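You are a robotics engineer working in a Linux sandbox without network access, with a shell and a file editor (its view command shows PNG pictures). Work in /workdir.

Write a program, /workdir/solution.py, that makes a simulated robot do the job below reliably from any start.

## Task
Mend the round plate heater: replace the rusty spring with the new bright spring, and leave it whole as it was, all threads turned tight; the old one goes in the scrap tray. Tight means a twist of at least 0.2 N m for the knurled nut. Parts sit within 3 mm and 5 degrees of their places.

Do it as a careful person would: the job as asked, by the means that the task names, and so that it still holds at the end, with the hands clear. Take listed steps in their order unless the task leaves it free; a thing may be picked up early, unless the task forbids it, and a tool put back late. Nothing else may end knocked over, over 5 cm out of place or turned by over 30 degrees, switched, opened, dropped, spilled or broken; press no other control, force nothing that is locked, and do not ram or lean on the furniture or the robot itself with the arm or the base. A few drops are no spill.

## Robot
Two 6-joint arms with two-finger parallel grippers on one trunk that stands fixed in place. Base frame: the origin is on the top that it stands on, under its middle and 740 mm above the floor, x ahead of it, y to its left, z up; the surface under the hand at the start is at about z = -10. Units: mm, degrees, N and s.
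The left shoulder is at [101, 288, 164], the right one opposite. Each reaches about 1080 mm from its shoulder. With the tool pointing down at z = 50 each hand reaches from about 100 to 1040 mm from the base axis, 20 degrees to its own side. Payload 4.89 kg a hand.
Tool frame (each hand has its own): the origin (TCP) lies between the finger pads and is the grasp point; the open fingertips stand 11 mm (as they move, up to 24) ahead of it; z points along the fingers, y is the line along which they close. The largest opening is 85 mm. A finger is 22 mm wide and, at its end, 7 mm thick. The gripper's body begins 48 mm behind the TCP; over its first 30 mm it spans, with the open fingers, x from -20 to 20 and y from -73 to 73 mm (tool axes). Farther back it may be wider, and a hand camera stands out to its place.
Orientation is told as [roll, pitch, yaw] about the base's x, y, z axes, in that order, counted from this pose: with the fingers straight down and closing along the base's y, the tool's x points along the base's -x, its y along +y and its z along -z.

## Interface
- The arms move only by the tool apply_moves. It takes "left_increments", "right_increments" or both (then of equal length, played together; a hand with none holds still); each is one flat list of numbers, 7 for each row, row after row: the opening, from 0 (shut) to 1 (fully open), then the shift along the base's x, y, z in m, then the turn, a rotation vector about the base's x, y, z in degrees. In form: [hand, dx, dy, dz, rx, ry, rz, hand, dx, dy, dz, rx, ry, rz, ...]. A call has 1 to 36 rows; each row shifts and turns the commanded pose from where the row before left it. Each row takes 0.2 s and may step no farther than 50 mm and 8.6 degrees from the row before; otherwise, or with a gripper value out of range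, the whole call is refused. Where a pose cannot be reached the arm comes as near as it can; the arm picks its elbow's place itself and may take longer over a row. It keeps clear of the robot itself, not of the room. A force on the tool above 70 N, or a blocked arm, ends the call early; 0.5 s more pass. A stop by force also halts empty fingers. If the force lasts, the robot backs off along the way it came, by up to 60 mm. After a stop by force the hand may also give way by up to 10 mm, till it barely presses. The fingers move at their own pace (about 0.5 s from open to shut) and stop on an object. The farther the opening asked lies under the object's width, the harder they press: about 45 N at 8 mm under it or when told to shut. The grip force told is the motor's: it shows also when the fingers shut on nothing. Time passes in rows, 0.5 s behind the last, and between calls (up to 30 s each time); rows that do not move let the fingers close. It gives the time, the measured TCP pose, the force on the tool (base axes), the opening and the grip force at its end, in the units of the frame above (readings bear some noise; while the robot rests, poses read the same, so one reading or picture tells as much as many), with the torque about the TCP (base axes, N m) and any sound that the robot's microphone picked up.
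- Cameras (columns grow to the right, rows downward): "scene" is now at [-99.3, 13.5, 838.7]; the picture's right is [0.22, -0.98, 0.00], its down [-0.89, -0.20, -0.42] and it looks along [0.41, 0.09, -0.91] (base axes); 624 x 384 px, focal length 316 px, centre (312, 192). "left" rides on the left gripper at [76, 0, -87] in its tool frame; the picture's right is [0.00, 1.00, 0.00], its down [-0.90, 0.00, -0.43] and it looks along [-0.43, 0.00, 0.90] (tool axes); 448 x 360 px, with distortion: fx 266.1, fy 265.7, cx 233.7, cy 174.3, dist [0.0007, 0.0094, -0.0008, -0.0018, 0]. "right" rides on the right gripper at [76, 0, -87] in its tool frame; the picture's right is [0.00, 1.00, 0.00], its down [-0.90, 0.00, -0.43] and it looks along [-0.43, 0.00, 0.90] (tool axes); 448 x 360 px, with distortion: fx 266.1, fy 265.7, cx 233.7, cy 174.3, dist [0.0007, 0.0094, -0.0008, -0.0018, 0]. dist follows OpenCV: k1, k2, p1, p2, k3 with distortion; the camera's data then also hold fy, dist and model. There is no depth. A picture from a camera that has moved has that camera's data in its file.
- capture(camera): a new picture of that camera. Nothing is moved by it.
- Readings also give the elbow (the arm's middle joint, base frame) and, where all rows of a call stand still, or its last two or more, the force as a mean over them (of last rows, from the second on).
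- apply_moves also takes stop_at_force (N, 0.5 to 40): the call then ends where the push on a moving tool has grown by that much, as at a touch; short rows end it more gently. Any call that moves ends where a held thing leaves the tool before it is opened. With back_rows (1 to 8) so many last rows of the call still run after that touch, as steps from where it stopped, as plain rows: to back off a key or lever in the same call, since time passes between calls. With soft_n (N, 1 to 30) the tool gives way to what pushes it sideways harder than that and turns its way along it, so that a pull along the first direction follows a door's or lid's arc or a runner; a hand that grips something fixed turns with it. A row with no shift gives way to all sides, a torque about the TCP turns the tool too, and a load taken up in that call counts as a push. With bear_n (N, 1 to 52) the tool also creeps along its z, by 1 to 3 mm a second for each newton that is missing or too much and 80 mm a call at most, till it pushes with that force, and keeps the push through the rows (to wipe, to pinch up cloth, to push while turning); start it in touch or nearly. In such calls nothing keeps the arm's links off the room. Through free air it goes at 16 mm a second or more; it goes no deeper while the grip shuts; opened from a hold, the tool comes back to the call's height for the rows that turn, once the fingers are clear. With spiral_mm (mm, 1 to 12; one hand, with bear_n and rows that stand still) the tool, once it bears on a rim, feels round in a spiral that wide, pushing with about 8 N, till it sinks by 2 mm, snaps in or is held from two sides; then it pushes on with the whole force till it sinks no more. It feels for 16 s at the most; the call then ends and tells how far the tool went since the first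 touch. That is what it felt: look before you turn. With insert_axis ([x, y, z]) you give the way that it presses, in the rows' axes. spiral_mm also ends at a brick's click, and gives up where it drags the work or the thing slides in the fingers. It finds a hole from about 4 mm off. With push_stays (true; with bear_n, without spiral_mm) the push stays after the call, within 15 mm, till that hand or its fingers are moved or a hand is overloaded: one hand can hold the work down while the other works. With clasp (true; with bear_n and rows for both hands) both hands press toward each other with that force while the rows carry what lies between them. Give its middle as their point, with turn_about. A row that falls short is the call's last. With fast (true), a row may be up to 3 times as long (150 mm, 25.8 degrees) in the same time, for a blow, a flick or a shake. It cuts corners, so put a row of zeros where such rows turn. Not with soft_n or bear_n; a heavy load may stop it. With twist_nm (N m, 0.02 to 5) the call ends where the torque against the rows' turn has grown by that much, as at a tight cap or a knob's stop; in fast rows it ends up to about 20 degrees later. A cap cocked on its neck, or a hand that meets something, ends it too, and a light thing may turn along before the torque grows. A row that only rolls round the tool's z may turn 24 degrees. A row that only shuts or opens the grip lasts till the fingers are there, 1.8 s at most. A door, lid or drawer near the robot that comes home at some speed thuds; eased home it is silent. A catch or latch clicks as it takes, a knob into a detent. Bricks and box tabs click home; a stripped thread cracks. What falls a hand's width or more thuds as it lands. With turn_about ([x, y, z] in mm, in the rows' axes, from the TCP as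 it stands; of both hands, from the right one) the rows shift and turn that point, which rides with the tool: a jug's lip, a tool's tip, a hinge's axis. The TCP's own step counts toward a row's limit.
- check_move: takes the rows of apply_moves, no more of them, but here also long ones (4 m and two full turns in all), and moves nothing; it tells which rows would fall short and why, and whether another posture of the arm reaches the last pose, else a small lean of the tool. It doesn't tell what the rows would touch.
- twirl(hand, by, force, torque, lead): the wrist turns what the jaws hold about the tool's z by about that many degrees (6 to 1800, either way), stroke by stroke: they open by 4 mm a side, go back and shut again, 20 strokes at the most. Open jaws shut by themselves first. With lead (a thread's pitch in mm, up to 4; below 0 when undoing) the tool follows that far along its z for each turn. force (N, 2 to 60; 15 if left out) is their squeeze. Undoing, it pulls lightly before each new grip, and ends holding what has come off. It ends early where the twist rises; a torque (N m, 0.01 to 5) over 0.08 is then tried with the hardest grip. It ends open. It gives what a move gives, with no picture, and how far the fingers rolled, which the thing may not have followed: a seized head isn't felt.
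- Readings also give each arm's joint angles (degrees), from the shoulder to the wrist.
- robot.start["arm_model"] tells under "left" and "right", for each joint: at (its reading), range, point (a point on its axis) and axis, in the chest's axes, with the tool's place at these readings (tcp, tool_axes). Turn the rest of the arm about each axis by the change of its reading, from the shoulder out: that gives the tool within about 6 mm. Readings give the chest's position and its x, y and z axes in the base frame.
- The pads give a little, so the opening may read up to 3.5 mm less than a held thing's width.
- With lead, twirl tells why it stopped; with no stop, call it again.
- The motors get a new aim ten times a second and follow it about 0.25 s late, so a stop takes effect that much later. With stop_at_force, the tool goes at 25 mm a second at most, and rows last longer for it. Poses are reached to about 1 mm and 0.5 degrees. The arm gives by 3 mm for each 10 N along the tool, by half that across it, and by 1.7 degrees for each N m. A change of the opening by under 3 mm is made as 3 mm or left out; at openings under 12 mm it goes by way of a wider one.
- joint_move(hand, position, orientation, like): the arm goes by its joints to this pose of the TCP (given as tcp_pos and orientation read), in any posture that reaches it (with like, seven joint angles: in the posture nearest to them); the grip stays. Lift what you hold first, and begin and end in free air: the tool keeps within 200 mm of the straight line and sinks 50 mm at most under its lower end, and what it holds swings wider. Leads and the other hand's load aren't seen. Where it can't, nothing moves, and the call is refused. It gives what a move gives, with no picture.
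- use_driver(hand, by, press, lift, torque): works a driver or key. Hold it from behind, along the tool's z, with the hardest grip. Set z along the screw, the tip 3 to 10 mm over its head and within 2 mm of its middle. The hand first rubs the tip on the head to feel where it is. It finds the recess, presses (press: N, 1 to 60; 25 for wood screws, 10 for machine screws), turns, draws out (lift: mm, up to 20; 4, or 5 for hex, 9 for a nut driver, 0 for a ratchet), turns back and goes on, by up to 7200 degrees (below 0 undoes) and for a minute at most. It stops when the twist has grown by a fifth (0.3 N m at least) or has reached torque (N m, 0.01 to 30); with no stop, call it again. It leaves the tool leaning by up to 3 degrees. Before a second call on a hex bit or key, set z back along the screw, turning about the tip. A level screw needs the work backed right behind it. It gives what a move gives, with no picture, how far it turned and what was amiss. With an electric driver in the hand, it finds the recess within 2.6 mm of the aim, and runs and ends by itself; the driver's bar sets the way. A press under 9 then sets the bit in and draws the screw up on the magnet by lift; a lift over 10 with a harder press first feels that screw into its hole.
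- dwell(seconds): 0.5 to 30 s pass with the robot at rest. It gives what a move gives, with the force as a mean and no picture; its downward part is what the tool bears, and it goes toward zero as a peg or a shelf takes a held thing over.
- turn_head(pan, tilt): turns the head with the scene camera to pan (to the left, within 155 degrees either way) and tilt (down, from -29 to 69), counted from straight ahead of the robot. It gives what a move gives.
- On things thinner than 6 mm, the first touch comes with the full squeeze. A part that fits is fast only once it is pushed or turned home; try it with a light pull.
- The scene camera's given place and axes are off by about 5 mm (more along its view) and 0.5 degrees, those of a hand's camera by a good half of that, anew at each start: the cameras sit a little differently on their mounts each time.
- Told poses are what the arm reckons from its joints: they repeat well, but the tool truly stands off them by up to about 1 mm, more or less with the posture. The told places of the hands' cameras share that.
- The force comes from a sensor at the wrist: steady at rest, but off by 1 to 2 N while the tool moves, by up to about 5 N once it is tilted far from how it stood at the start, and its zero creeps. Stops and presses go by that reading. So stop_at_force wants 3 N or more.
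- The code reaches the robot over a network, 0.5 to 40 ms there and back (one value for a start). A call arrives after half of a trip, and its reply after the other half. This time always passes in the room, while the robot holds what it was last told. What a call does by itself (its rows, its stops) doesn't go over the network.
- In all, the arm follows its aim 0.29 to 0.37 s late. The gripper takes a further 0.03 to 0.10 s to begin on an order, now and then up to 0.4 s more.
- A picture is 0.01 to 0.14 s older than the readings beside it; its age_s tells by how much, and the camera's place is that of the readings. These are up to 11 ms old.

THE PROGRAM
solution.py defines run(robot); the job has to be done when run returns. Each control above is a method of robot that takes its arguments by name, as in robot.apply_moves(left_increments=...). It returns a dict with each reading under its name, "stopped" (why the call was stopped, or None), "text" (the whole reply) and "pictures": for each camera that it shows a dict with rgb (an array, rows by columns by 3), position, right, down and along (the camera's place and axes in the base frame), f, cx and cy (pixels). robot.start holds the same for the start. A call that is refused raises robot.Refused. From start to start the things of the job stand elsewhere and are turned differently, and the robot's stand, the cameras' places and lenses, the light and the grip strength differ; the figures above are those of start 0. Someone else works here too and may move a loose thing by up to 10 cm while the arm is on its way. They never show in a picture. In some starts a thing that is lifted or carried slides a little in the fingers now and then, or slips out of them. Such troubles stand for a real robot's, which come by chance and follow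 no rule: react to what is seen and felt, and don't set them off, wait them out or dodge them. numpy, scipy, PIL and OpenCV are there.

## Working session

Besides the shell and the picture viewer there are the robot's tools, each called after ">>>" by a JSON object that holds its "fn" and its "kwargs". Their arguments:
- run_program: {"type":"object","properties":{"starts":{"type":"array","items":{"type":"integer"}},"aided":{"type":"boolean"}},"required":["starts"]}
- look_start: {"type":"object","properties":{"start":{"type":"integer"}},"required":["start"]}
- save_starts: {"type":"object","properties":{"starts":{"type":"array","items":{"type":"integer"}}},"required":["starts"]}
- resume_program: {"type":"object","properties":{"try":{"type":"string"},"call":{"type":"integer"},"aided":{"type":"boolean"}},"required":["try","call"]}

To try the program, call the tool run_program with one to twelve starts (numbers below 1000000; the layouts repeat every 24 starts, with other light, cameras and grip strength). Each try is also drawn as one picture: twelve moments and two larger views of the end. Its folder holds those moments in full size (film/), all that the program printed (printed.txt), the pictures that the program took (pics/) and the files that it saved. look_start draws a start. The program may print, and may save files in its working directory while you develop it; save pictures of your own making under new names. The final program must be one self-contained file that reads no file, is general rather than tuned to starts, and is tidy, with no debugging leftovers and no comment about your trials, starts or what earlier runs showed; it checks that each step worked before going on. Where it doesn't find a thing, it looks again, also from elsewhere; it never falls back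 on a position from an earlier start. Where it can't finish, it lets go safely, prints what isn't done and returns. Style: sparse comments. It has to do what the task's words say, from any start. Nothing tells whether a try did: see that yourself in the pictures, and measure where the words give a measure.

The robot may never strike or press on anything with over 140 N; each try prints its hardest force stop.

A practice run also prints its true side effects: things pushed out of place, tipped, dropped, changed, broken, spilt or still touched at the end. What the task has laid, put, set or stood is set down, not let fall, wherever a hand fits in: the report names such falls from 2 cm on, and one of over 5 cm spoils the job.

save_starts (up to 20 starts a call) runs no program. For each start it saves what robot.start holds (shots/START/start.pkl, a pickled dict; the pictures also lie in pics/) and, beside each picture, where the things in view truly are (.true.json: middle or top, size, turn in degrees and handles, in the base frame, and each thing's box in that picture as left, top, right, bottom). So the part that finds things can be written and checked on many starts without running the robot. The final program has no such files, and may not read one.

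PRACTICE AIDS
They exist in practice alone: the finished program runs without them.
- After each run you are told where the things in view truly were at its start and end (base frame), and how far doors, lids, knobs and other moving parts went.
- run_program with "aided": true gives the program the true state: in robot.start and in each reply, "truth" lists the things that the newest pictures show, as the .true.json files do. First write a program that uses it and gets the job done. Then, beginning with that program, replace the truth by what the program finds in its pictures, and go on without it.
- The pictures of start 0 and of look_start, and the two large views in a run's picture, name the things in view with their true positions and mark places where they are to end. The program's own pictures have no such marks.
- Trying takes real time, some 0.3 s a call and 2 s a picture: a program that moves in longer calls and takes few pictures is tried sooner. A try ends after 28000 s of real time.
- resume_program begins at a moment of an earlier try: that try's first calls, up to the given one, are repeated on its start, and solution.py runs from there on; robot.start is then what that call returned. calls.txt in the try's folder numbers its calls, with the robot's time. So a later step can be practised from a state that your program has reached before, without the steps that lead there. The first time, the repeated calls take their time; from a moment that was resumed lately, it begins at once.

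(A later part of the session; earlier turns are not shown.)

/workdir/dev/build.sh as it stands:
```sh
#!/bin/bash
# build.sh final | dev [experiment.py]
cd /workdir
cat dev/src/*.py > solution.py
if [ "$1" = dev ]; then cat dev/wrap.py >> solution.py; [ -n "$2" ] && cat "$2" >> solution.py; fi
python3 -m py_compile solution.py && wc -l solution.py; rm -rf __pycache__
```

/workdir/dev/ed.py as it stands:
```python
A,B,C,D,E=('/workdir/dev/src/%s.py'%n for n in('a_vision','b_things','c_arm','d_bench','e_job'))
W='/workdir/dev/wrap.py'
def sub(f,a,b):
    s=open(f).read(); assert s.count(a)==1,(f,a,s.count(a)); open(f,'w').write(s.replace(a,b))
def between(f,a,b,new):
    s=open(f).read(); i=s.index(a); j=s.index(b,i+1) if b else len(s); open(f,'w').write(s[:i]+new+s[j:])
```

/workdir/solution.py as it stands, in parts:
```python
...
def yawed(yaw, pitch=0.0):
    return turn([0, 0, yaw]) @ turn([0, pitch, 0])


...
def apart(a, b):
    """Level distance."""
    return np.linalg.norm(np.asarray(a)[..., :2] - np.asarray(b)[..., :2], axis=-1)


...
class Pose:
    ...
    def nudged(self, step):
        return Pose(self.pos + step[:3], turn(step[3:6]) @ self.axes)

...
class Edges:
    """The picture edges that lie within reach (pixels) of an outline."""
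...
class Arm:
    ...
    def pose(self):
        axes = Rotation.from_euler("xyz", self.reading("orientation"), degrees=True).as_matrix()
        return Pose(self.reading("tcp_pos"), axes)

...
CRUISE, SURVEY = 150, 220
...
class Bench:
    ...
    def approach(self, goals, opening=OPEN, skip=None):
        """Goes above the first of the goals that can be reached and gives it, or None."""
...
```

```bash
cd /workdir && sed -n 420,800p solution.py
```

```text
        return super().postures() + [(Coils(), 0.36, self.radius, 90)]

    def rustiness(self, view, pose):
        return view.rustiness(pose.pos + (pose.lean < 45) * self.half * UP + 7 * compass(24))

    def confirm(self, view, pose):
        return pose if (self.rustiness(view, pose) > 0.08) == self.rusty else None


class Bracket(Part):
    outlines, least = [three_arms(-13), ring(11.5, z=19)], 0.3
    radius, foot, half, bite = 12, 37, 19, 20
    spacing, slack, room = 2, (3, 3, 8, 8, 8, 5), 82
    tumbles = (0, -40)

    def confirm(self, view, pose):
        return pose.third_nearest(self.pose.yaw)

    def tumbled(self, view):
        for pose in view.blue_triangles(63 * compass(3) - 16 * UP):
            pose, share = fit([view], self.outlines[:1], pose, (8, 8, 15, 15, 15, 8), (12, 6, 3, 2))
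            knob_hidden = sample(view.blues, view.project(pose([[-13 * UP]]))).any()
            if share > 0.5 and pose.lean > 5:
                yield share, pose * Pose(-32 * UP, turn([180, 0, 0])) if knob_hidden else self.confirm(view, pose)

    def bumps(self):
        arms = [at(share * stud, -13) for stud, share in product(STUDS, (0.3, 0.65, 0.95))]
        return [(top + self.pose.lean / 5 * UP, 14) for top in self.pose([self.half * UP, *arms])]

    def grips(self, pose, yaws):
        if pose.lean < 5:
            return super().grips(pose, yaws)
        way = heading(pose.axes[:, 2])
        if pose.axes[2, 2] < 0:
            raised_arm = max(pose(STUDS - 16 * UP), key=lambda end: end[2])
            return [Pose(raised_arm, yawed(way + 180, RIGHTING)) * PAD_TO_HAND]
        knob = pose((self.half - self.bite + PAD) * UP)
        return [Pose(knob, yawed(way + 90 - 90 * side, side * (pose.lean - less))) * PAD_TO_HAND
                for less, side in product((0, 25), (1, -1))]


# The arm; a hand's axes are those of the base while it points down at yaw 0, with its camera towards -x

OPEN, ALOFT = 85, 390
WRIST, WRIST_LINK, SHOULDER_OFFSET, ROLL_LIMIT = 242, 100, 133, 167


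class Arm:
    """Moves one hand through steps, each of them a pose or an opening."""

    def __init__(self, robot, side):
        self.robot, self.side, self.reply = robot, side, robot.start
        self.foot = np.add(robot.start["arm_model"][side]["point"][0], robot.start["chest position"])
        self.sign = np.sign(self.foot[1])
        self.aim, self.opening = self.pose, min(OPEN, self.width)

    def reading(self, name):
        return np.array(self.reply[f"{self.side}_{name}"], float)

    @property
    def pose(self):
        axes = Rotation.from_euler("xyz", self.reading("orientation"), degrees=True).as_matrix()
        return Pose(self.reading("tcp_pos"), axes)

    @property
    def width(self):
        return float(self.reading("gripper_width"))

    def bearing(self, pose):
        """Heading of the arm's plane, from which the wrist rolls equally far either way."""
        wrist = pose(WRIST * UP)
        aside = np.degrees(np.arcsin(min(1.0, SHOULDER_OFFSET / apart(wrist, self.foot))))
        return heading(wrist - self.foot) + self.sign * aside

    def roll(self, pose):
        return wrap(pose.yaw - self.bearing(pose))

    def angles(self, pose):
        roll, pitch, _ = Rotation.from_matrix(pose.axes).as_euler("xyz", degrees=True)
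        return np.array([roll, pitch, self.bearing(pose) + self.roll(pose)])

    def hull(self, pose, opening):
        """Points on the outside of the fingers, the gripper, its camera and the wrist."""
        slices = [(-FINGERTIP, PAD, 8), (0, PAD, 12), (14, 14, 20), (27, 19, 33), (48, 20, 48), (78, 20, 48)]
        points = [(x, side * (opening / 2 + y), z) for z, half, thickness in slices
                  for x, y, side in product((-half, 0, half), np.linspace(0, thickness, 4), (-1, 1))]
        link = np.cross(pose.axes[:, 2], yawed(self.bearing(pose))[:, 1])
        balls = [(pose((-76, 0, 92)), 28), (pose(105 * UP), 46), (pose(160 * UP), 58), (pose(WRIST * UP), 65),
                 (pose(WRIST * UP) + WRIST_LINK * link / np.linalg.norm(link), 70)]
        bowl = np.vstack([compass(16) * np.cos(dip) - UP * np.sin(dip) for dip in np.radians([0, 40, 65, 90])])
        return np.vstack([pose(points)] + [centre + radius * bowl for centre, radius in balls])

    def rows(self, steps, pace=45, swing=8.4):
        """Yields the rows for some steps, each with the aim that it leaves."""
        aim, opening = self.aim, self.opening
        for step in steps:
            if not isinstance(step, Pose):
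                opening, step = step, aim
            origin, angles = aim.pos, self.angles(aim)
            way, turns = step.pos - origin, self.angles(step) - angles
            only_rolls = max(aim.lean, step.lean) < 0.3 and np.linalg.norm(way) < 1.5
            needed = max(np.linalg.norm(way) / pace, np.linalg.norm(turns) / max(swing, 23.9 * only_rolls))
            for share in np.linspace(0, 1, int(needed) + 2)[1:]:
                shift = np.round(origin + share * way - aim.pos, 1)
                axes = Rotation.from_euler("xyz", angles + share * turns, degrees=True).as_matrix()
                spin = Rotation.from_matrix(axes @ aim.axes.T).as_rotvec(degrees=True)
                aim = Pose(aim.pos + shift, axes)
                yield np.r_[opening / OPEN, shift / 1000, spin], aim

    def increments(self, rows):
        return {f"{self.side}_increments": np.concatenate([row for row, _ in rows]).tolist()}

    def reaches(self, *steps):
        try:
            reply = self.robot.check_move(**self.increments(self.rows(steps, pace=100, swing=30)))
        except self.robot.Refused:
            return False
        return "fall short" not in reply["text"]

    def move(self, *steps, pace=45, **options):
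        """Gives the reason if the move was stopped."""
        rows = list(self.rows(steps, pace))
        for first in range(0, len(rows), 36):
            batch = rows[first:first + 36]
            self.reply = self.robot.apply_moves(**self.increments(batch), **options)
            self.opening, self.aim = OPEN * batch[-1][0][0], batch[-1][1]
            if self.reply["stopped"]:
                break
        stopped, pose = self.reply["stopped"], self.pose
        if "bear_n" in options or (stopped and "twist_nm" in options):
            self.aim = pose
        elif stopped or np.linalg.norm(self.reading("wrist_force")) < 2.5:
            askew = np.linalg.norm(pose.axes - self.aim.axes) > 0.02
            self.aim = Pose(np.where(abs(pose.pos - self.aim.pos) > 0.9, pose.pos, self.aim.pos),
                            pose.axes if askew else self.aim.axes)
        return stopped

    def stand_back(self):
        self.move(Pose(at(self.aim.pos, ALOFT), self.aim.axes))
        self.move(Pose(at(self.foot + (340, 60 * self.sign, 0), ALOFT)))


# Finding things and moving among them

CRUISE, SURVEY = 150, 220
GAPS = 32, 62  # how far behind the board the fingers may go down: usually, and for a part that lies there
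BOARD_GRID = lattice(*BOARD_HALF, 2)


class Bench:
    """Knows where the things are and takes the working hand among them."""

    def __init__(self, robot):
        self.robot = robot
        self.arm, self.idle = Arm(robot, "left"), Arm(robot, "right")
        self.heater, self.tray = Heater(), Tray()
        self.nuts = [Nut("knurled nut", Pose(at(stud, NUT_TOP - Nut.half))) for stud in STUDS]
        self.bracket = Bracket("bracket", Pose((KNOB_TOP - Bracket.half) * UP))
        self.springs = [Spring("spring", Pose(at(stud, PLATE + Spring.half))) for stud in STUDS]
        self.new = Spring("new spring")
        self.parts = [*self.nuts, self.bracket, *self.springs, self.new]
        self.scene = self.board = self.mount = self.bias = self.load = self.old = None
        self.green = np.zeros(BOARD_GRID.shape[:2], bool)
        self.gap = GAPS[0]
        self.failures = 0

    @property
    def floor(self):
        return self.board.pos[2]

    @property
    def cruise(self):
        """The height at which the hand and its load pass over everything."""
        return self.floor + (SURVEY if self.load is self.bracket and self.load.pose.lean > 5 else CRUISE)

    def others(self, thing):
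        return [part for part in self.parts if part.pose and part not in (thing, self.load)]

    def ground(self, points, margin=0.0):
        """Height of the board, the table or the leaflet that slopes up behind the board."""
        on_board = self.board.inverse()(points)[:, :2]
        beside = np.any(abs(on_board) > BOARD_HALF + margin / 2, axis=1)
        behind = on_board[:, 0] + margin - BOARD_HALF[0]
        return self.floor + np.where(behind > self.gap, np.minimum(2 * behind - 30, 280), TABLE * beside)

    def relief(self, points, margin=0.0, skip=None):
        """Height of whatever stands under the points, or within the margin of them."""
        heights = self.ground(points, margin)
        if self.tray.pose and skip is not self.tray:
            outside = np.max(abs(self.tray.pose.inverse()(points)[:, :2]) - TRAY_HALF, axis=1)
            tray = self.tray.pose.pos[2] + np.where(outside > -5 - margin, TRAY_RIM, TRAY_FLOOR)
            heights = np.where(outside < margin, tray, heights)
        for thing in [self.heater] * (skip is not self.heater) + self.others(skip):
            for top, radius in thing.bumps():
                heights = np.where(apart(points, top) < radius + margin, np.maximum(heights, top[2]), heights)
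        return heights

    def support(self, point, thing):
        foot = point + 8 * compass(9)
        return np.median(self.relief(foot, skip=thing) if isinstance(thing, Part) else self.ground(foot))

    def clear(self, pose, opening, skip=None):
        hull = self.arm.hull(pose, opening)
        return np.all(hull[:, 2] > self.relief(hull, 3.0, skip))

    def route(self, goal, opening=OPEN, skip=None):
        """Poses that lead over the work to straight above the goal, or None if the hand cannot get to the goal."""
        if abs(self.arm.roll(goal)) > ROLL_LIMIT + 1 or not self.clear(goal, opening, skip):
            return None
        start, end = (pose.raised(max(0.0, self.cruise - pose.pos[2])) for pose in (self.arm.aim, goal))
        hub = [Pose(at(self.heater.pose.pos, self.floor + SURVEY), yawed(pose.yaw)) for pose in (start, end)]
        margin = 0.02 * at(goal.pos - self.heater.pose.pos, 0)
        way_back = [Pose(pose.pos + margin, pose.axes) for pose in (goal, end)]
        for steps in ([start, end], [start, *hub, end]):
            flight = [pose for _, pose in self.arm.rows(steps, 100, 30) if pose.pos[2] > self.floor + CRUISE - 1]
            if all(self.clear(pose, OPEN) for pose in flight) and self.arm.reaches(*steps, goal, *way_back):
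                return steps
        return None

    def move(self, *steps, **options):
        """Moves the hand, and notices a collision or a lost load. Tells whether the move was stopped."""
        stopped = self.arm.move(*steps, **options)
        if self.load:
            part = self.load
            part.pose = self.arm.pose * part.grip
            least = max(self.arm.opening + 1, 1.4 * min(part.half, part.radius))
            if self.arm.width < least or "left the tool" in (stopped or ""):
                self.load, part.pose = None, Pose(at(part.pose.pos, self.floor), yawed(part.pose.yaw))
                raise Trouble(f"the {part.name} is not in the fingers")
        if stopped and set(options) <= {"pace"}:
            raise Trouble(f"the arm was {stopped}")
        return bool(stopped)

    def approach(self, goals, opening=OPEN, skip=None):
        """Goes above the first of the goals that can be reached and gives it, or None."""
        for goal in goals:
            steps = self.route(goal, opening, skip)
            if steps:
                self.move(*steps, *([] if self.load else [opening]))
                return goal
        return None

    def lower(self, goal, beyond=0.0):
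        """Sinks to the goal, or beyond it, till something is touched. Gives the height left above the goal."""
        for _ in range(3):
            height = self.arm.pose.pos[2]
            if not self.move(goal.raised(8), pace=5, stop_at_force=4):
                self.move(goal.raised(-beyond), pace=2, stop_at_force=4)
                break
            if self.arm.pose.pos[2] > height - 2:
                break
        return self.arm.pose.pos[2] - goal.pos[2]

    def rise(self):
        self.move(self.arm.aim.raised(max(0.0, self.cruise - self.arm.aim.pos[2])), pace=25)

    def yaws(self, first=None):
        """All hand yaws, beginning with the usual one; after a failure they begin elsewhere."""
        first = self.heater.pose.yaw + 180 - 50 * self.failures if first is None else first
        return [first + offset for offset in sorted(range(-160, 181, 20), key=abs)]

    def picture(self, camera):
        return self.robot.capture(camera=camera)["pictures"][camera]

    def look(self, point, aheads, height=CRUISE, yaw=None):
        """A view from above a point, with the hand ahead of it by one of the given lengths; None if out of reach."""
        over = at(point, self.floor + height)
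        goals = (Pose(over + ahead * yawed(yaw)[:, 0], yawed(yaw)) for ahead, yaw in product(aheads, self.yaws(yaw)))
        if not self.approach(goals):
            return None
        view = View(self.picture(self.arm.side), self.mount)
        self.green |= view.greens(self.board(BOARD_GRID))
        return view

    def sight(self, view, thing, point, reach, rigour=1.0):
        """Poses in which a thing may be showing round a point, best first. A part may be perched on the heater."""
        found = [(score - thing.least, pose) for score, pose in thing.tumbled(view)
                 if apart(pose.pos, point) < reach and 0 < pose.pos[2] - self.floor < 120]
        areas = [(point, reach, -3)]
        if isinstance(thing, Part) and thing.pose:
            areas += [(self.heater.pose.pos, thing.room + 30, level) for level in (PLATE, 48, 68)]
        rivals = [other for other in self.others(thing) if type(thing) in (Spring, type(other))]
        for (middle, radius, level), (outline, least, rest, pitch) in product(areas, thing.postures()):
            top, centre = outline.points[0, 2] * UP, at(middle, self.floor + level + rest)
            for score, pose in sightings(view, outline, centre, radius, rigour * least, thing.spacing):
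                support = self.support(pose.pos, thing)
                if abs(support - self.floor - level) < 12:
                    pose.pos = view.slide(pose.pos + top, support + rest + top[2]) - top
                elif pitch or level < 0:
                    continue
                pose = apart(pose.pos, point) < reach and thing.confirm(view, Pose(pose.pos, yawed(pose.yaw, pitch)))
                if pose and all(apart(view.slide(rival.top, pose.pos[2] + top[2]), pose.pos) > 18 for rival in rivals):
                    found.append((score - least, pose))
        return [pose for _, pose in sorted(found, key=lambda sighting: -sighting[0])]

    def measure(self, views, thing, pose):
        """Fits the pose of an upright thing; one that is about level on its support is taken to stand on it."""
        pose, share = fit(views, thing.outlines, pose, thing.slack, (4 * thing.spacing, 3, 2))
        rest = self.support(pose.pos, thing) + thing.half
        if abs(pose.pos[2] - rest) < 5.5 and pose.lean < 2.5:
            slack = np.multiply(thing.slack, (1, 1, 0, 0, 0, 1))
            pose, _ = fit(views[-1:], thing.outlines, Pose(at(pose.pos, rest), yawed(pose.yaw)), slack)
        return pose, share

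    def find(self, thing):
        """Looks where a thing was last, then farther and farther off; what it sees it checks from straight above."""
        last = thing.pose.pos if thing.pose else self.heater.pose.pos / 2
        stations = self.board(lattice(160, 320, 160).reshape(-1, 3) - (90, 0, 0))
        for point, height in [(last, CRUISE)] + [(point, SURVEY) for point in stations[apart(stations, last).argsort()]]:
            wide = self.look(point, (0, -60, -120), height)
            for guess in self.sight(wide, thing, point, 180, 0.85)[:3] if wide else []:
                close = self.look(guess.pos, (50 if thing.spacing == 1 else 20, 0, -40))
                for pose in self.sight(close, thing, guess.pos, 20)[:1] if close else []:
                    share = 1.0
                    if pose.axes[2, 2] > 0.2:
                        pose, share = self.measure([wide, close], thing, pose)
                    if share > thing.least:
                        thing.pose = pose
                        return
        raise Trouble(f"the {thing.name} was not found")

    def overview(self):
        """Looks down on the heater, always from the same side; gives the view and the heater's pose as it shows."""
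        view = self.look(self.heater.pose.pos, (15, -20), yaw=self.heater.pose.yaw + 180)
        if not view:
            raise Trouble("the heater is out of reach")
        pose, share = fit([view], self.heater.outlines, self.heater.pose, self.heater.slack, (6, 3, 2))
        return view, pose if share > 0.45 else None

    def check_heater(self):
        """Brings the poses of the heater and of the parts on it up to date, and gives the view."""
        before = self.heater.pose
        view, shown = self.overview()
        if not shown:
            self.find(self.heater)
            view, shown = self.overview()
        self.heater.pose = shown * self.bias if shown else self.heater.pose
        for part in self.others(self.heater):
            if apart(part.pose.pos, before.pos) < PLATE_RADIUS:
                part.pose = self.heater.pose * before.inverse() * part.pose
        return view

    def scan_room(self):
        """Finds the board, the heater and the tray roughly with the scene camera."""
        for pan in (None, 45, -45, 100, -100, 0):
            if pan is not None:
                self.robot.turn_head(pan=pan, tilt=62)
            view = self.scene = View(self.picture("scene"))
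            for _, board in sightings(view, BOARD_EDGE, np.zeros(3), 600, 0.25, 8)[:1]:
                board, _ = fit([view], [BOARD_EDGE], board, (15, 15, 0, 0, 0, 3))
                self.board = Pose(board.pos, yawed(board.yaw + 180 * (board.axes[:, 0] @ board.pos < 0)))
                for thing, least in ((self.heater, 0.4), (self.tray, 0.75)):
                    seen = [pose for _, pose in sightings(view, thing.outlines[0], board.pos, 420, least, 3)
                            if self.board.inverse()(pose.pos)[0] < BOARD_HALF[0] - 40]
                    thing.pose = seen[0] if seen else thing.pose
            if self.heater.pose and self.tray.pose:
                return
        if not self.heater.pose:
            raise Trouble("the heater was not found")

    def strays(self, part):
        """Places where something unknown has turned up since the room was scanned, the plainest first."""
        self.arm.stand_back()
        view, grid = View(self.picture("scene")), lattice(*BOARD_HALF + 80, 2) + (-28, 0, 5)
        shown, _ = fit([view], [BOARD_EDGE], self.board, (15, 15, 15, 0, 0, 3), (8, 4, 2))
        change = sample(np.log((view.rgb + 20) / (self.scene.rgb + 20)), view.project(shown(grid)))
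        change = np.linalg.norm(change - np.median(change, axis=(0, 1)), axis=2)
        change = ndimage.gaussian_filter(np.minimum(change, 0.2), 8, mode="constant")
        peaks = (change > 0.11) & (change == ndimage.maximum_filter(change, 15)) & ~view.greens(shown(grid))
        points = self.board(grid[peaks])[np.argsort(-change[peaks])]
        return points[self.relief(points, 10, part) <= np.maximum(self.ground(points, 10), self.floor + 8)]

    def feel_height(self):
        """Sets the board's height by a touch on the bracket's knob."""
        top = self.heater.pose((KNOB_TOP + FINGERTIP) * UP)
        knob = self.approach((Pose(top, yawed(yaw)) for yaw in self.yaws()), 0, self.bracket)
        rise = self.lower(knob.raised(10), beyond=28) + 10 if knob else np.inf
        if abs(rise) > 16:
            raise Trouble("the bracket's knob was not felt where it was seen")
        self.board, self.heater.pose = self.board.raised(rise), self.heater.pose.raised(rise)
```

```bash
cd /workdir && sed -n 800,1140p solution.py; awk 'length>120{print FILENAME": "FNR": "$0}' dev/src/*
```

```text
    def calibrate(self):
        """Measures the heater's pose, and how the hand camera sits on its mount, from the nuts seen all round."""
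        heater = self.heater.pose
        views = [self.look(heater.pos + side * self.board.axes[:, 1], [0], SURVEY) for side in (-130, 130)]
        views += [self.look(heater.pos, [25], yaw=self.arm.bearing(heater) + roll) for roll in (135, 45, -45, -135)]
        views = [view for view in views if view]
        seen = [(view, fit([view], [NUT_FACES], pose.third_nearest(heater.yaw), (5, 5, 10, 0, 0, 5))[0])
                for view in views for _, pose in sightings(view, NUT_FACES, heater.pos, 25, 0.25, 1.5)[:1]]
        if len(seen) < 4:
            raise Trouble("the nuts were not seen")

        def misses(values):
            for view in views:
                view.camera = view.told * Pose(np.zeros(3)).nudged(values)
            return np.concatenate([edges.misses(moved(values)) * edges.weights for edges in found])

        def moved(values):
            return heater.nudged(np.r_[values[6:8], 0, 0, 0, values[8]])

        best = np.zeros(9)
        for reach in (3, 2, 2):
            found = [Edges(view, NUT_FACES, pose, reach) for view, pose in seen]
            best = least_squares(lambda values: np.append(misses(values), values[:6] / (8, 8, 8, 1, 1, 1)), best,
                                 loss="cauchy", f_scale=reach / 4).x
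            met = np.sum(abs(misses(best)) < 1)
            seen = [(view, moved(best)) for view, _ in seen]
        if met < 0.6 * len(seen) * len(NUT_FACES.points):
            raise Trouble("the pictures of the heater do not agree")
        self.mount, self.heater.pose = Pose(np.zeros(3)).nudged(best), moved(best)
        self.board, _ = fit(views, [BOARD_EDGE], self.board, (15, 15, 0, 0, 0, 2), (16, 8, 3))
        self.green = np.any([view.greens(self.board(BOARD_GRID)) for view in views], axis=0)

    def survey(self):
        self.idle.stand_back()
        self.idle.move(Pose(at(self.idle.foot + (170, 310 * self.idle.sign, 0), ALOFT)), stop_at_force=10)
        self.arm.stand_back()
        self.scan_room()
        self.heater.pose = Pose(self.heater.pose.pos, yawed(self.board.yaw + 180))
        self.find(self.heater)
        self.feel_height()
        self.calibrate()
        _, shown = self.overview()
        if not shown:
            raise Trouble("the heater's plate was not seen")
        self.bias = shown.inverse() * self.heater.pose
        for part in (*self.nuts, self.bracket, *self.springs):
            part.pose = self.heater.pose * part.seat


# The job

TRIES = 5
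PLAY = 8  # between an open finger and the part
TIGHT = 0.4  # N m


class Mender(Bench):
    def sits(self, part):
        """Whether a part is seen on its stud or studs."""
        if not part.seat or apart(part.pose.pos, self.heater.pose(part.seat.pos)) > 25:
            return False
        view = self.check_heater()
        seat = self.heater.pose * part.seat
        seen = sightings(view, part.outlines[0], seat.pos + 2 * UP, 5, 0.7 * part.least, part.spacing)
        pose = seen and part.confirm(view, seen[0][1])
        if pose and part is self.bracket:
            pose, _ = fit([view], part.outlines, pose, part.slack, (8, 3, 2))
        if not pose or pose.lean > 5 or pose.pos[2] > seat.pos[2] + 10:
            return False
        part.pose = seat
        return True

    def reach_round(self, part, play=PLAY):
        yaws = self.yaws(part.pose.yaw + 180 if part is self.bracket else None)
        ways = [(list(part.grips(part.pose, yaws)), part.radius), (list(part.end_grips()), part.half)]
        for aside, (grips, half) in product((0, 4, -4), ways):
            goals = (Pose(aside * yawed(grip.yaw)[:, 0]) * grip for grip in grips)
            goal = self.approach(goals, 2 * (half + play - self.failures), part)
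            if goal:
                break
        if not goal or self.lower(goal) > play - 5:
            raise Trouble(f"the fingers cannot get round the {part.name}")

    def lift(self, part, play=PLAY):
        self.reach_round(part, play)
        part.grip = self.arm.pose.inverse() * part.pose
        part.grip.pos[1] = 0
        if part in self.nuts and apart(self.heater.pose(STUDS), part.pose.pos).min() < 5:
            self.unscrew(part)
        self.load = part
        self.move(0)
        if self.move(self.arm.aim.raised(2 * part.half + 5), pace=5, stop_at_force=10):
            self.release()
            raise Trouble(f"the {part.name} is stuck")
        self.rise()

    def release(self):
        self.load = None
        if self.arm.width > self.arm.opening + 1:
            self.move(min(OPEN, self.arm.width + 12))
        self.rise()

    def set_down(self, part, spots):
        """Sets the held part on one of the spots: upright if the grip allows, otherwise so that it can be righted."""
        opening = 2 * (part.radius + PLAY)
        held_by_ends = abs(part.grip.axes[1, 2]) > 0.9
        upright = 90 if held_by_ends else -heading(part.grip.axes[::-2, 2])
        tumbles = [tumble for tumble in part.tumbles if RIGHTING - 7 < wrap(upright + tumble) < RIGHTING + 97]

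        def goals():
            for tumble, spot, yaw in product(tumbles, spots, self.yaws(self.arm.aim.yaw)):
                rest = abs(yawed(0, tumble)[2]) @ (part.foot, 0, part.half)
                pose = Pose(spot + rest * UP, yawed(yaw, wrap(upright + tumble)) @ part.grip.axes)
                if abs(tumble) != 90 or part is self.old or self.route(next(part.grips(pose, [yaw])), opening):
                    yield pose * part.grip.inverse()

        goal = self.approach(goals(), opening)
        if not goal:
            raise Trouble(f"there is no place for the {part.name}")
        if self.lower(goal, beyond=12) > 13:
            self.green &= apart(self.board(BOARD_GRID), part.pose.pos) > 15
            raise Trouble(f"something is in the way of the {part.name}")
        self.release()

    def park(self, part):
        """Sets the held part on a bare stretch of the board nearby."""
        grid = self.board(BOARD_GRID)
        bare = self.green & (self.relief(grid.reshape(-1, 3)) < self.floor + 1).reshape(self.green.shape)
        room = 2 * ndimage.distance_transform_edt(np.pad(bare, 1))[1:-1:12, 1:-1:12]
        spots = grid[::12, ::12][room > part.room]
        costs = apart(spots, part.pose.pos) + apart(spots, self.heater.pose.pos) - room[room > part.room]
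        self.set_down(part, spots[costs.argsort()][:25])

    def retrieve(self, part):
        """Finds a part; for a small one that is not made out, fetches what has turned up and looks at that."""
        with suppress(Trouble):
            return self.find(part)
        for point, tip in product([] if part is self.bracket else self.strays(part)[:4], (3, 11)):
            self.gap = np.clip(self.board.inverse()(point)[0] - BOARD_HALF[0] + 22, *GAPS)
            part.pose = Pose(at(point, self.support(point, part) + tip + part.bite - part.half))
            with suppress(Trouble):
                self.lift(part, 2 * PLAY)
                self.park(part)
                return self.find(part)
            self.free_hand()
        raise Trouble(f"the {part.name} was not found")

    def take(self, part):
        """Ends with a loose part hanging straight down from the fingers."""
        for _ in range(6):
            self.retrieve(part)
            self.lift(part)
            if part.upright and part.grip.lean < 5:
                return
            self.park(part)
        raise Trouble(f"the {part.name} does not stay upright")

    def check_grip(self, part, view):
        """Corrects the grip for a part that has turned or slid down in the fingers a little."""
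        expected = self.arm.pose * part.grip
        for _, pose in sightings(view, part.outlines[0], expected.pos, 8, 0.7 * part.least, part.spacing)[:1]:
            if part is self.bracket:
                pose, _ = fit([view], part.outlines, pose.third_nearest(expected.yaw), part.slack, (8, 4, 2.5, 2))
            else:
                pose, _ = fit([view], part.outlines, pose, (2, 2, 0, 0, 0, 0))
                way, ray = self.arm.pose.axes[:, 0], pose(part.half * UP) - view.camera.pos
                pose.pos -= ray * ((pose.pos - expected.pos) @ way) / (ray @ way)
            if -4 < pose.pos[2] - expected.pos[2] < 3 and pose.lean < 2.5:
                part.grip = self.arm.pose.inverse() * pose
                return
        raise Trouble(f"the {part.name} has shifted in the fingers")

    def stroke(self, way, opening, **options):
        """Turns the nut between the fingers by the wrist's whole range; way 1 undoes it. Tells if it was stopped."""
        pos, bearing = self.arm.aim.pos, self.arm.bearing(self.arm.aim)
        lowest = self.floor + NUT_TOP - Nut.bite + FINGERTIP
        end = at(pos, max(lowest, pos[2] + way * THREAD_PITCH * ROLL_LIMIT / 180))
        self.move(2 * Nut.radius + 8, Pose(pos, yawed(self.arm.aim.yaw)), Pose(pos, yawed(bearing - way * ROLL_LIMIT)))
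        stopped = self.move(opening, Pose(end, yawed(bearing + way * ROLL_LIMIT)), **options)
        if self.arm.width < 2 * Nut.radius - 3.5:
            raise Trouble("the nut is not between the fingers")
        return stopped

    def unscrew(self, nut):
        """Whole strokes while the nut is surely on its thread, then short ones till a light pull lifts it."""
        while nut.strokes <= THREAD_TURNS:
            nut.strokes += 1
            self.stroke(1, 16)
        for _ in range(60):
            self.move(16)
            held = self.arm.aim
            if not self.move(held.raised(4), pace=1, stop_at_force=5):
                return
            self.move(held)
            if self.arm.roll(held) < ROLL_LIMIT - 20:
                self.move(held.nudged([0, 0, 0.1, 0, 0, 20]))
            else:
                self.move(2 * Nut.radius + 8, held.nudged([0, 0, -0.6, 0, 0, -300]))
        raise Trouble("a nut does not come off")

    def snug(self):
        """Turns the nut on in small steps with the hardest grip; tells whether it came to bear the twist."""
        pos, yaw = self.arm.aim.pos, self.arm.aim.yaw
        yaw += 60 * (self.arm.roll(self.arm.aim) < 0)
        self.move(2 * Nut.radius + 8, Pose(pos, yawed(yaw)), 0)
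        twists = [0.0]
        for step in range(1, 31):
            self.move(Pose(pos, yawed(yaw - 2 * step)))
            twists.append(self.arm.reading("ft_torque")[2])
            if min(twists[-2:]) > 0.3 and twists[-1] > TIGHT:
                return True
        return False

    def take_off(self, part):
        if not self.sits(part):
            self.retrieve(part)
        elif part in self.nuts:
            part.pose = part.pose.raised(min(part.strokes, THREAD_TURNS) * THREAD_PITCH)
        self.lift(part)
        self.park(part)

    def pick_rusty(self):
        view = self.check_heater()
        rustiness = [spring.rustiness(view, spring.pose) for spring in self.springs]
        if sum(value > 0.08 for value in rustiness) != 1:
            raise Trouble("the rusty spring was not made out")
        self.old = self.springs[np.argmax(rustiness)]
        self.old.name, self.old.rusty, self.new.seat = "rusty spring", True, self.old.seat

    def in_tray(self, part):
        self.retrieve(part)
        self.find(self.tray)
        local = self.tray.pose.inverse()(part.pose.pos)
        return np.all(abs(local[:2]) < TRAY_HALF - 8) and local[2] < TRAY_RIM + 10

    def scrap(self):
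        if not self.sits(self.old) and self.in_tray(self.old):
            return
        self.lift(self.old)
        self.find(self.tray)
        self.set_down(self.old, self.tray.pose([(x, 0, TRAY_FLOOR) for x in (0, 15, -15)]))
        if not self.in_tray(self.old):
            raise Trouble("the rusty spring is not in the scrap tray")

    def put_on(self, part):
        if self.sits(part):
            return
        self.take(part)
        self.check_grip(part, self.check_heater())
        seat = (self.heater.pose * part.seat).raised(THREAD_TURNS * THREAD_PITCH * (part in self.nuts))
        yaws = [seat.yaw - part.grip.yaw] if part is self.bracket else self.yaws(self.arm.aim.yaw)
        goal = self.approach((Pose(seat.pos - yawed(yaw) @ part.grip.pos, yawed(yaw)) for yaw in yaws), self.arm.width + 12)
        if not goal:
            raise Trouble(f"the place of the {part.name} is out of reach")
        depth = self.floor + STUD_TIP - seat.pos[2] + part.half
        short = self.lower(goal.raised(depth), beyond=depth + 5) + depth
        if 3.5 < short < depth + 4:
            self.move(self.arm.aim, self.arm.aim, bear_n=6, spiral_mm=4)
            short = self.arm.pose.pos[2] - goal.pos[2]
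        if not -4.5 < short < depth / 2:
            raise Trouble(f"the {part.name} does not go on")
        self.release()
        if not self.sits(part):
            raise Trouble(f"the {part.name} is not in its place")

    def screw_on(self, nut):
        self.put_on(nut)
        nut.pose = nut.pose.raised(THREAD_TURNS * THREAD_PITCH)
        self.reach_round(nut)
        if not any(self.stroke(-1, 21, twist_nm=0.15) and self.snug() for _ in range(THREAD_TURNS + 5)):
            raise Trouble("a nut does not get tight")
        self.release()
        view = self.check_heater()
        nut.pose = self.heater.pose * nut.seat
        pose, _ = fit([view], nut.outlines, nut.pose, (0.3, 0.3, 8, 0, 0, 0))
        if pose.pos[2] > nut.pose.pos[2] + 3:
            raise Trouble("a nut has not run down to the bracket")

    def lay_out(self):
        """Makes sure of the tray and the new spring before anything is taken apart."""
        self.find(self.tray)
        for _ in range(4):
            self.find(self.new)
            if not self.new.lying:
                return
            self.lift(self.new)
            self.park(self.new)
        raise Trouble("the new spring does not stay upright")

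    def free_hand(self):
        if self.load:
            self.rise()
            self.park(self.load)
        elif self.board:
            self.release()

    def let_go(self):
        """The last resort: sets what is still held on whatever is below it."""
        if self.load:
            self.lower(Pose(at(self.arm.aim.pos, self.floor + TABLE), self.arm.aim.axes))
            self.release()

    def persist(self, step, *parts):
        for self.failures in range(TRIES):
            try:
                if self.failures:
                    self.free_hand()
                return step(*parts)
            except (Trouble, self.robot.Refused) as trouble:
                reason = trouble
        raise Trouble(reason)

    def steps(self):
        return [("find the heater", self.survey),
                ("find the scrap tray and the new spring", self.lay_out),
                *((f"take off nut {number}", self.take_off, nut) for number, nut in enumerate(self.nuts, 1)),
                ("take off the bracket", self.take_off, self.bracket),
                ("pick out the rusty spring", self.pick_rusty),
                ("put the rusty spring in the scrap tray", self.scrap),
                ("put on the new spring", self.put_on, self.new),
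                ("put back the bracket", self.put_on, self.bracket),
                *((f"screw nut {number} tight", self.screw_on, nut) for number, nut in enumerate(self.nuts, 1))]


def run(robot):
    mender = Mender(robot)
    steps = mender.steps()
    try:
        while steps:
            mender.persist(*steps[0][1:])
            steps.pop(0)
    except Trouble as trouble:
        print(f"Stopped because {trouble}. Not done: {'; '.join(step[0] for step in steps)}.")
    for step in (mender.free_hand, mender.let_go, mender.arm.stand_back):
        with suppress(Trouble, robot.Refused):
            step()
dev/src/a_vision.py: 279:         found = [Edges(view, outline, pose.nudged(values @ scales), reach) for view, outline in product(views, outlines)]
dev/src/d_bench.py: 169:         for point, height in [(last, CRUISE)] + [(point, SURVEY) for point in stations[apart(stations, last).argsort()]]:
dev/src/e_job.py: 205:         goal = self.approach((Pose(seat.pos - yawed(yaw) @ part.grip.pos, yawed(yaw)) for yaw in yaws), self.arm.width + 12)
```

```bash
cd /workdir/dev && python3 - <<'EOF'
from ed import *
sub(A, """        found = [Edges(view, outline, pose.nudged(values @ scales), reach) for view, outline in product(views, outlines)]
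""", """        fitted = pose.nudged(values @ scales)
        found = [Edges(view, outline, fitted, reach) for view, outline in product(views, outlines)]
""")
sub(D, """        for point, height in [(last, CRUISE)] + [(point, SURVEY) for point in stations[apart(stations, last).argsort()]]:
""", """        stations = stations[apart(stations, last).argsort()]
        for point, height in [(last, CRUISE), *((station, SURVEY) for station in stations)]:
""")
sub(E, """        goal = self.approach((Pose(seat.pos - yawed(yaw) @ part.grip.pos, yawed(yaw)) for yaw in yaws), self.arm.width + 12)
""", """        goals = (Pose(seat.pos - yawed(yaw) @ part.grip.pos, yawed(yaw)) for yaw in yaws)
        goal = self.approach(goals, self.arm.width + 12)
""")
sub(E, """    except Trouble as trouble:
        print(f"Stopped""", """    except Exception as trouble:  # whatever went wrong, the hand still has to let go
        print(f"Stopped""")
EOF
cd /workdir && dev/build.sh final && awk 'length>120' solution.py | wc -l && python3 -c "import ast;ast.parse(open('solution.py').read())" && (python3 -m pyflakes solution.py 2>&1 | head); python3 - <<'EOF'
import re,ast
src=open('/workdir/solution.py').read()
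t=ast.parse(src)
names=set()
for n in ast.walk(t):
    if isinstance(n,(ast.FunctionDef,ast.ClassDef)): names.add(n.name)
    if isinstance(n,ast.Name) and isinstance(n.ctx,ast.Store): names.add(n.id)
    if isinstance(n,ast.Attribute) and isinstance(n.ctx,ast.Store): names.add(n.attr)
    if isinstance(n,ast.arg): names.add(n.arg)
for n in sorted(names):
    if len(re.findall(r'\b'+re.escape(n)+r'\b',src))<2: print('once:',n)
EOF
```

```text
1139 solution.py
0
python3.13: No module named pyflakes
once: __call__
once: __mul__
```

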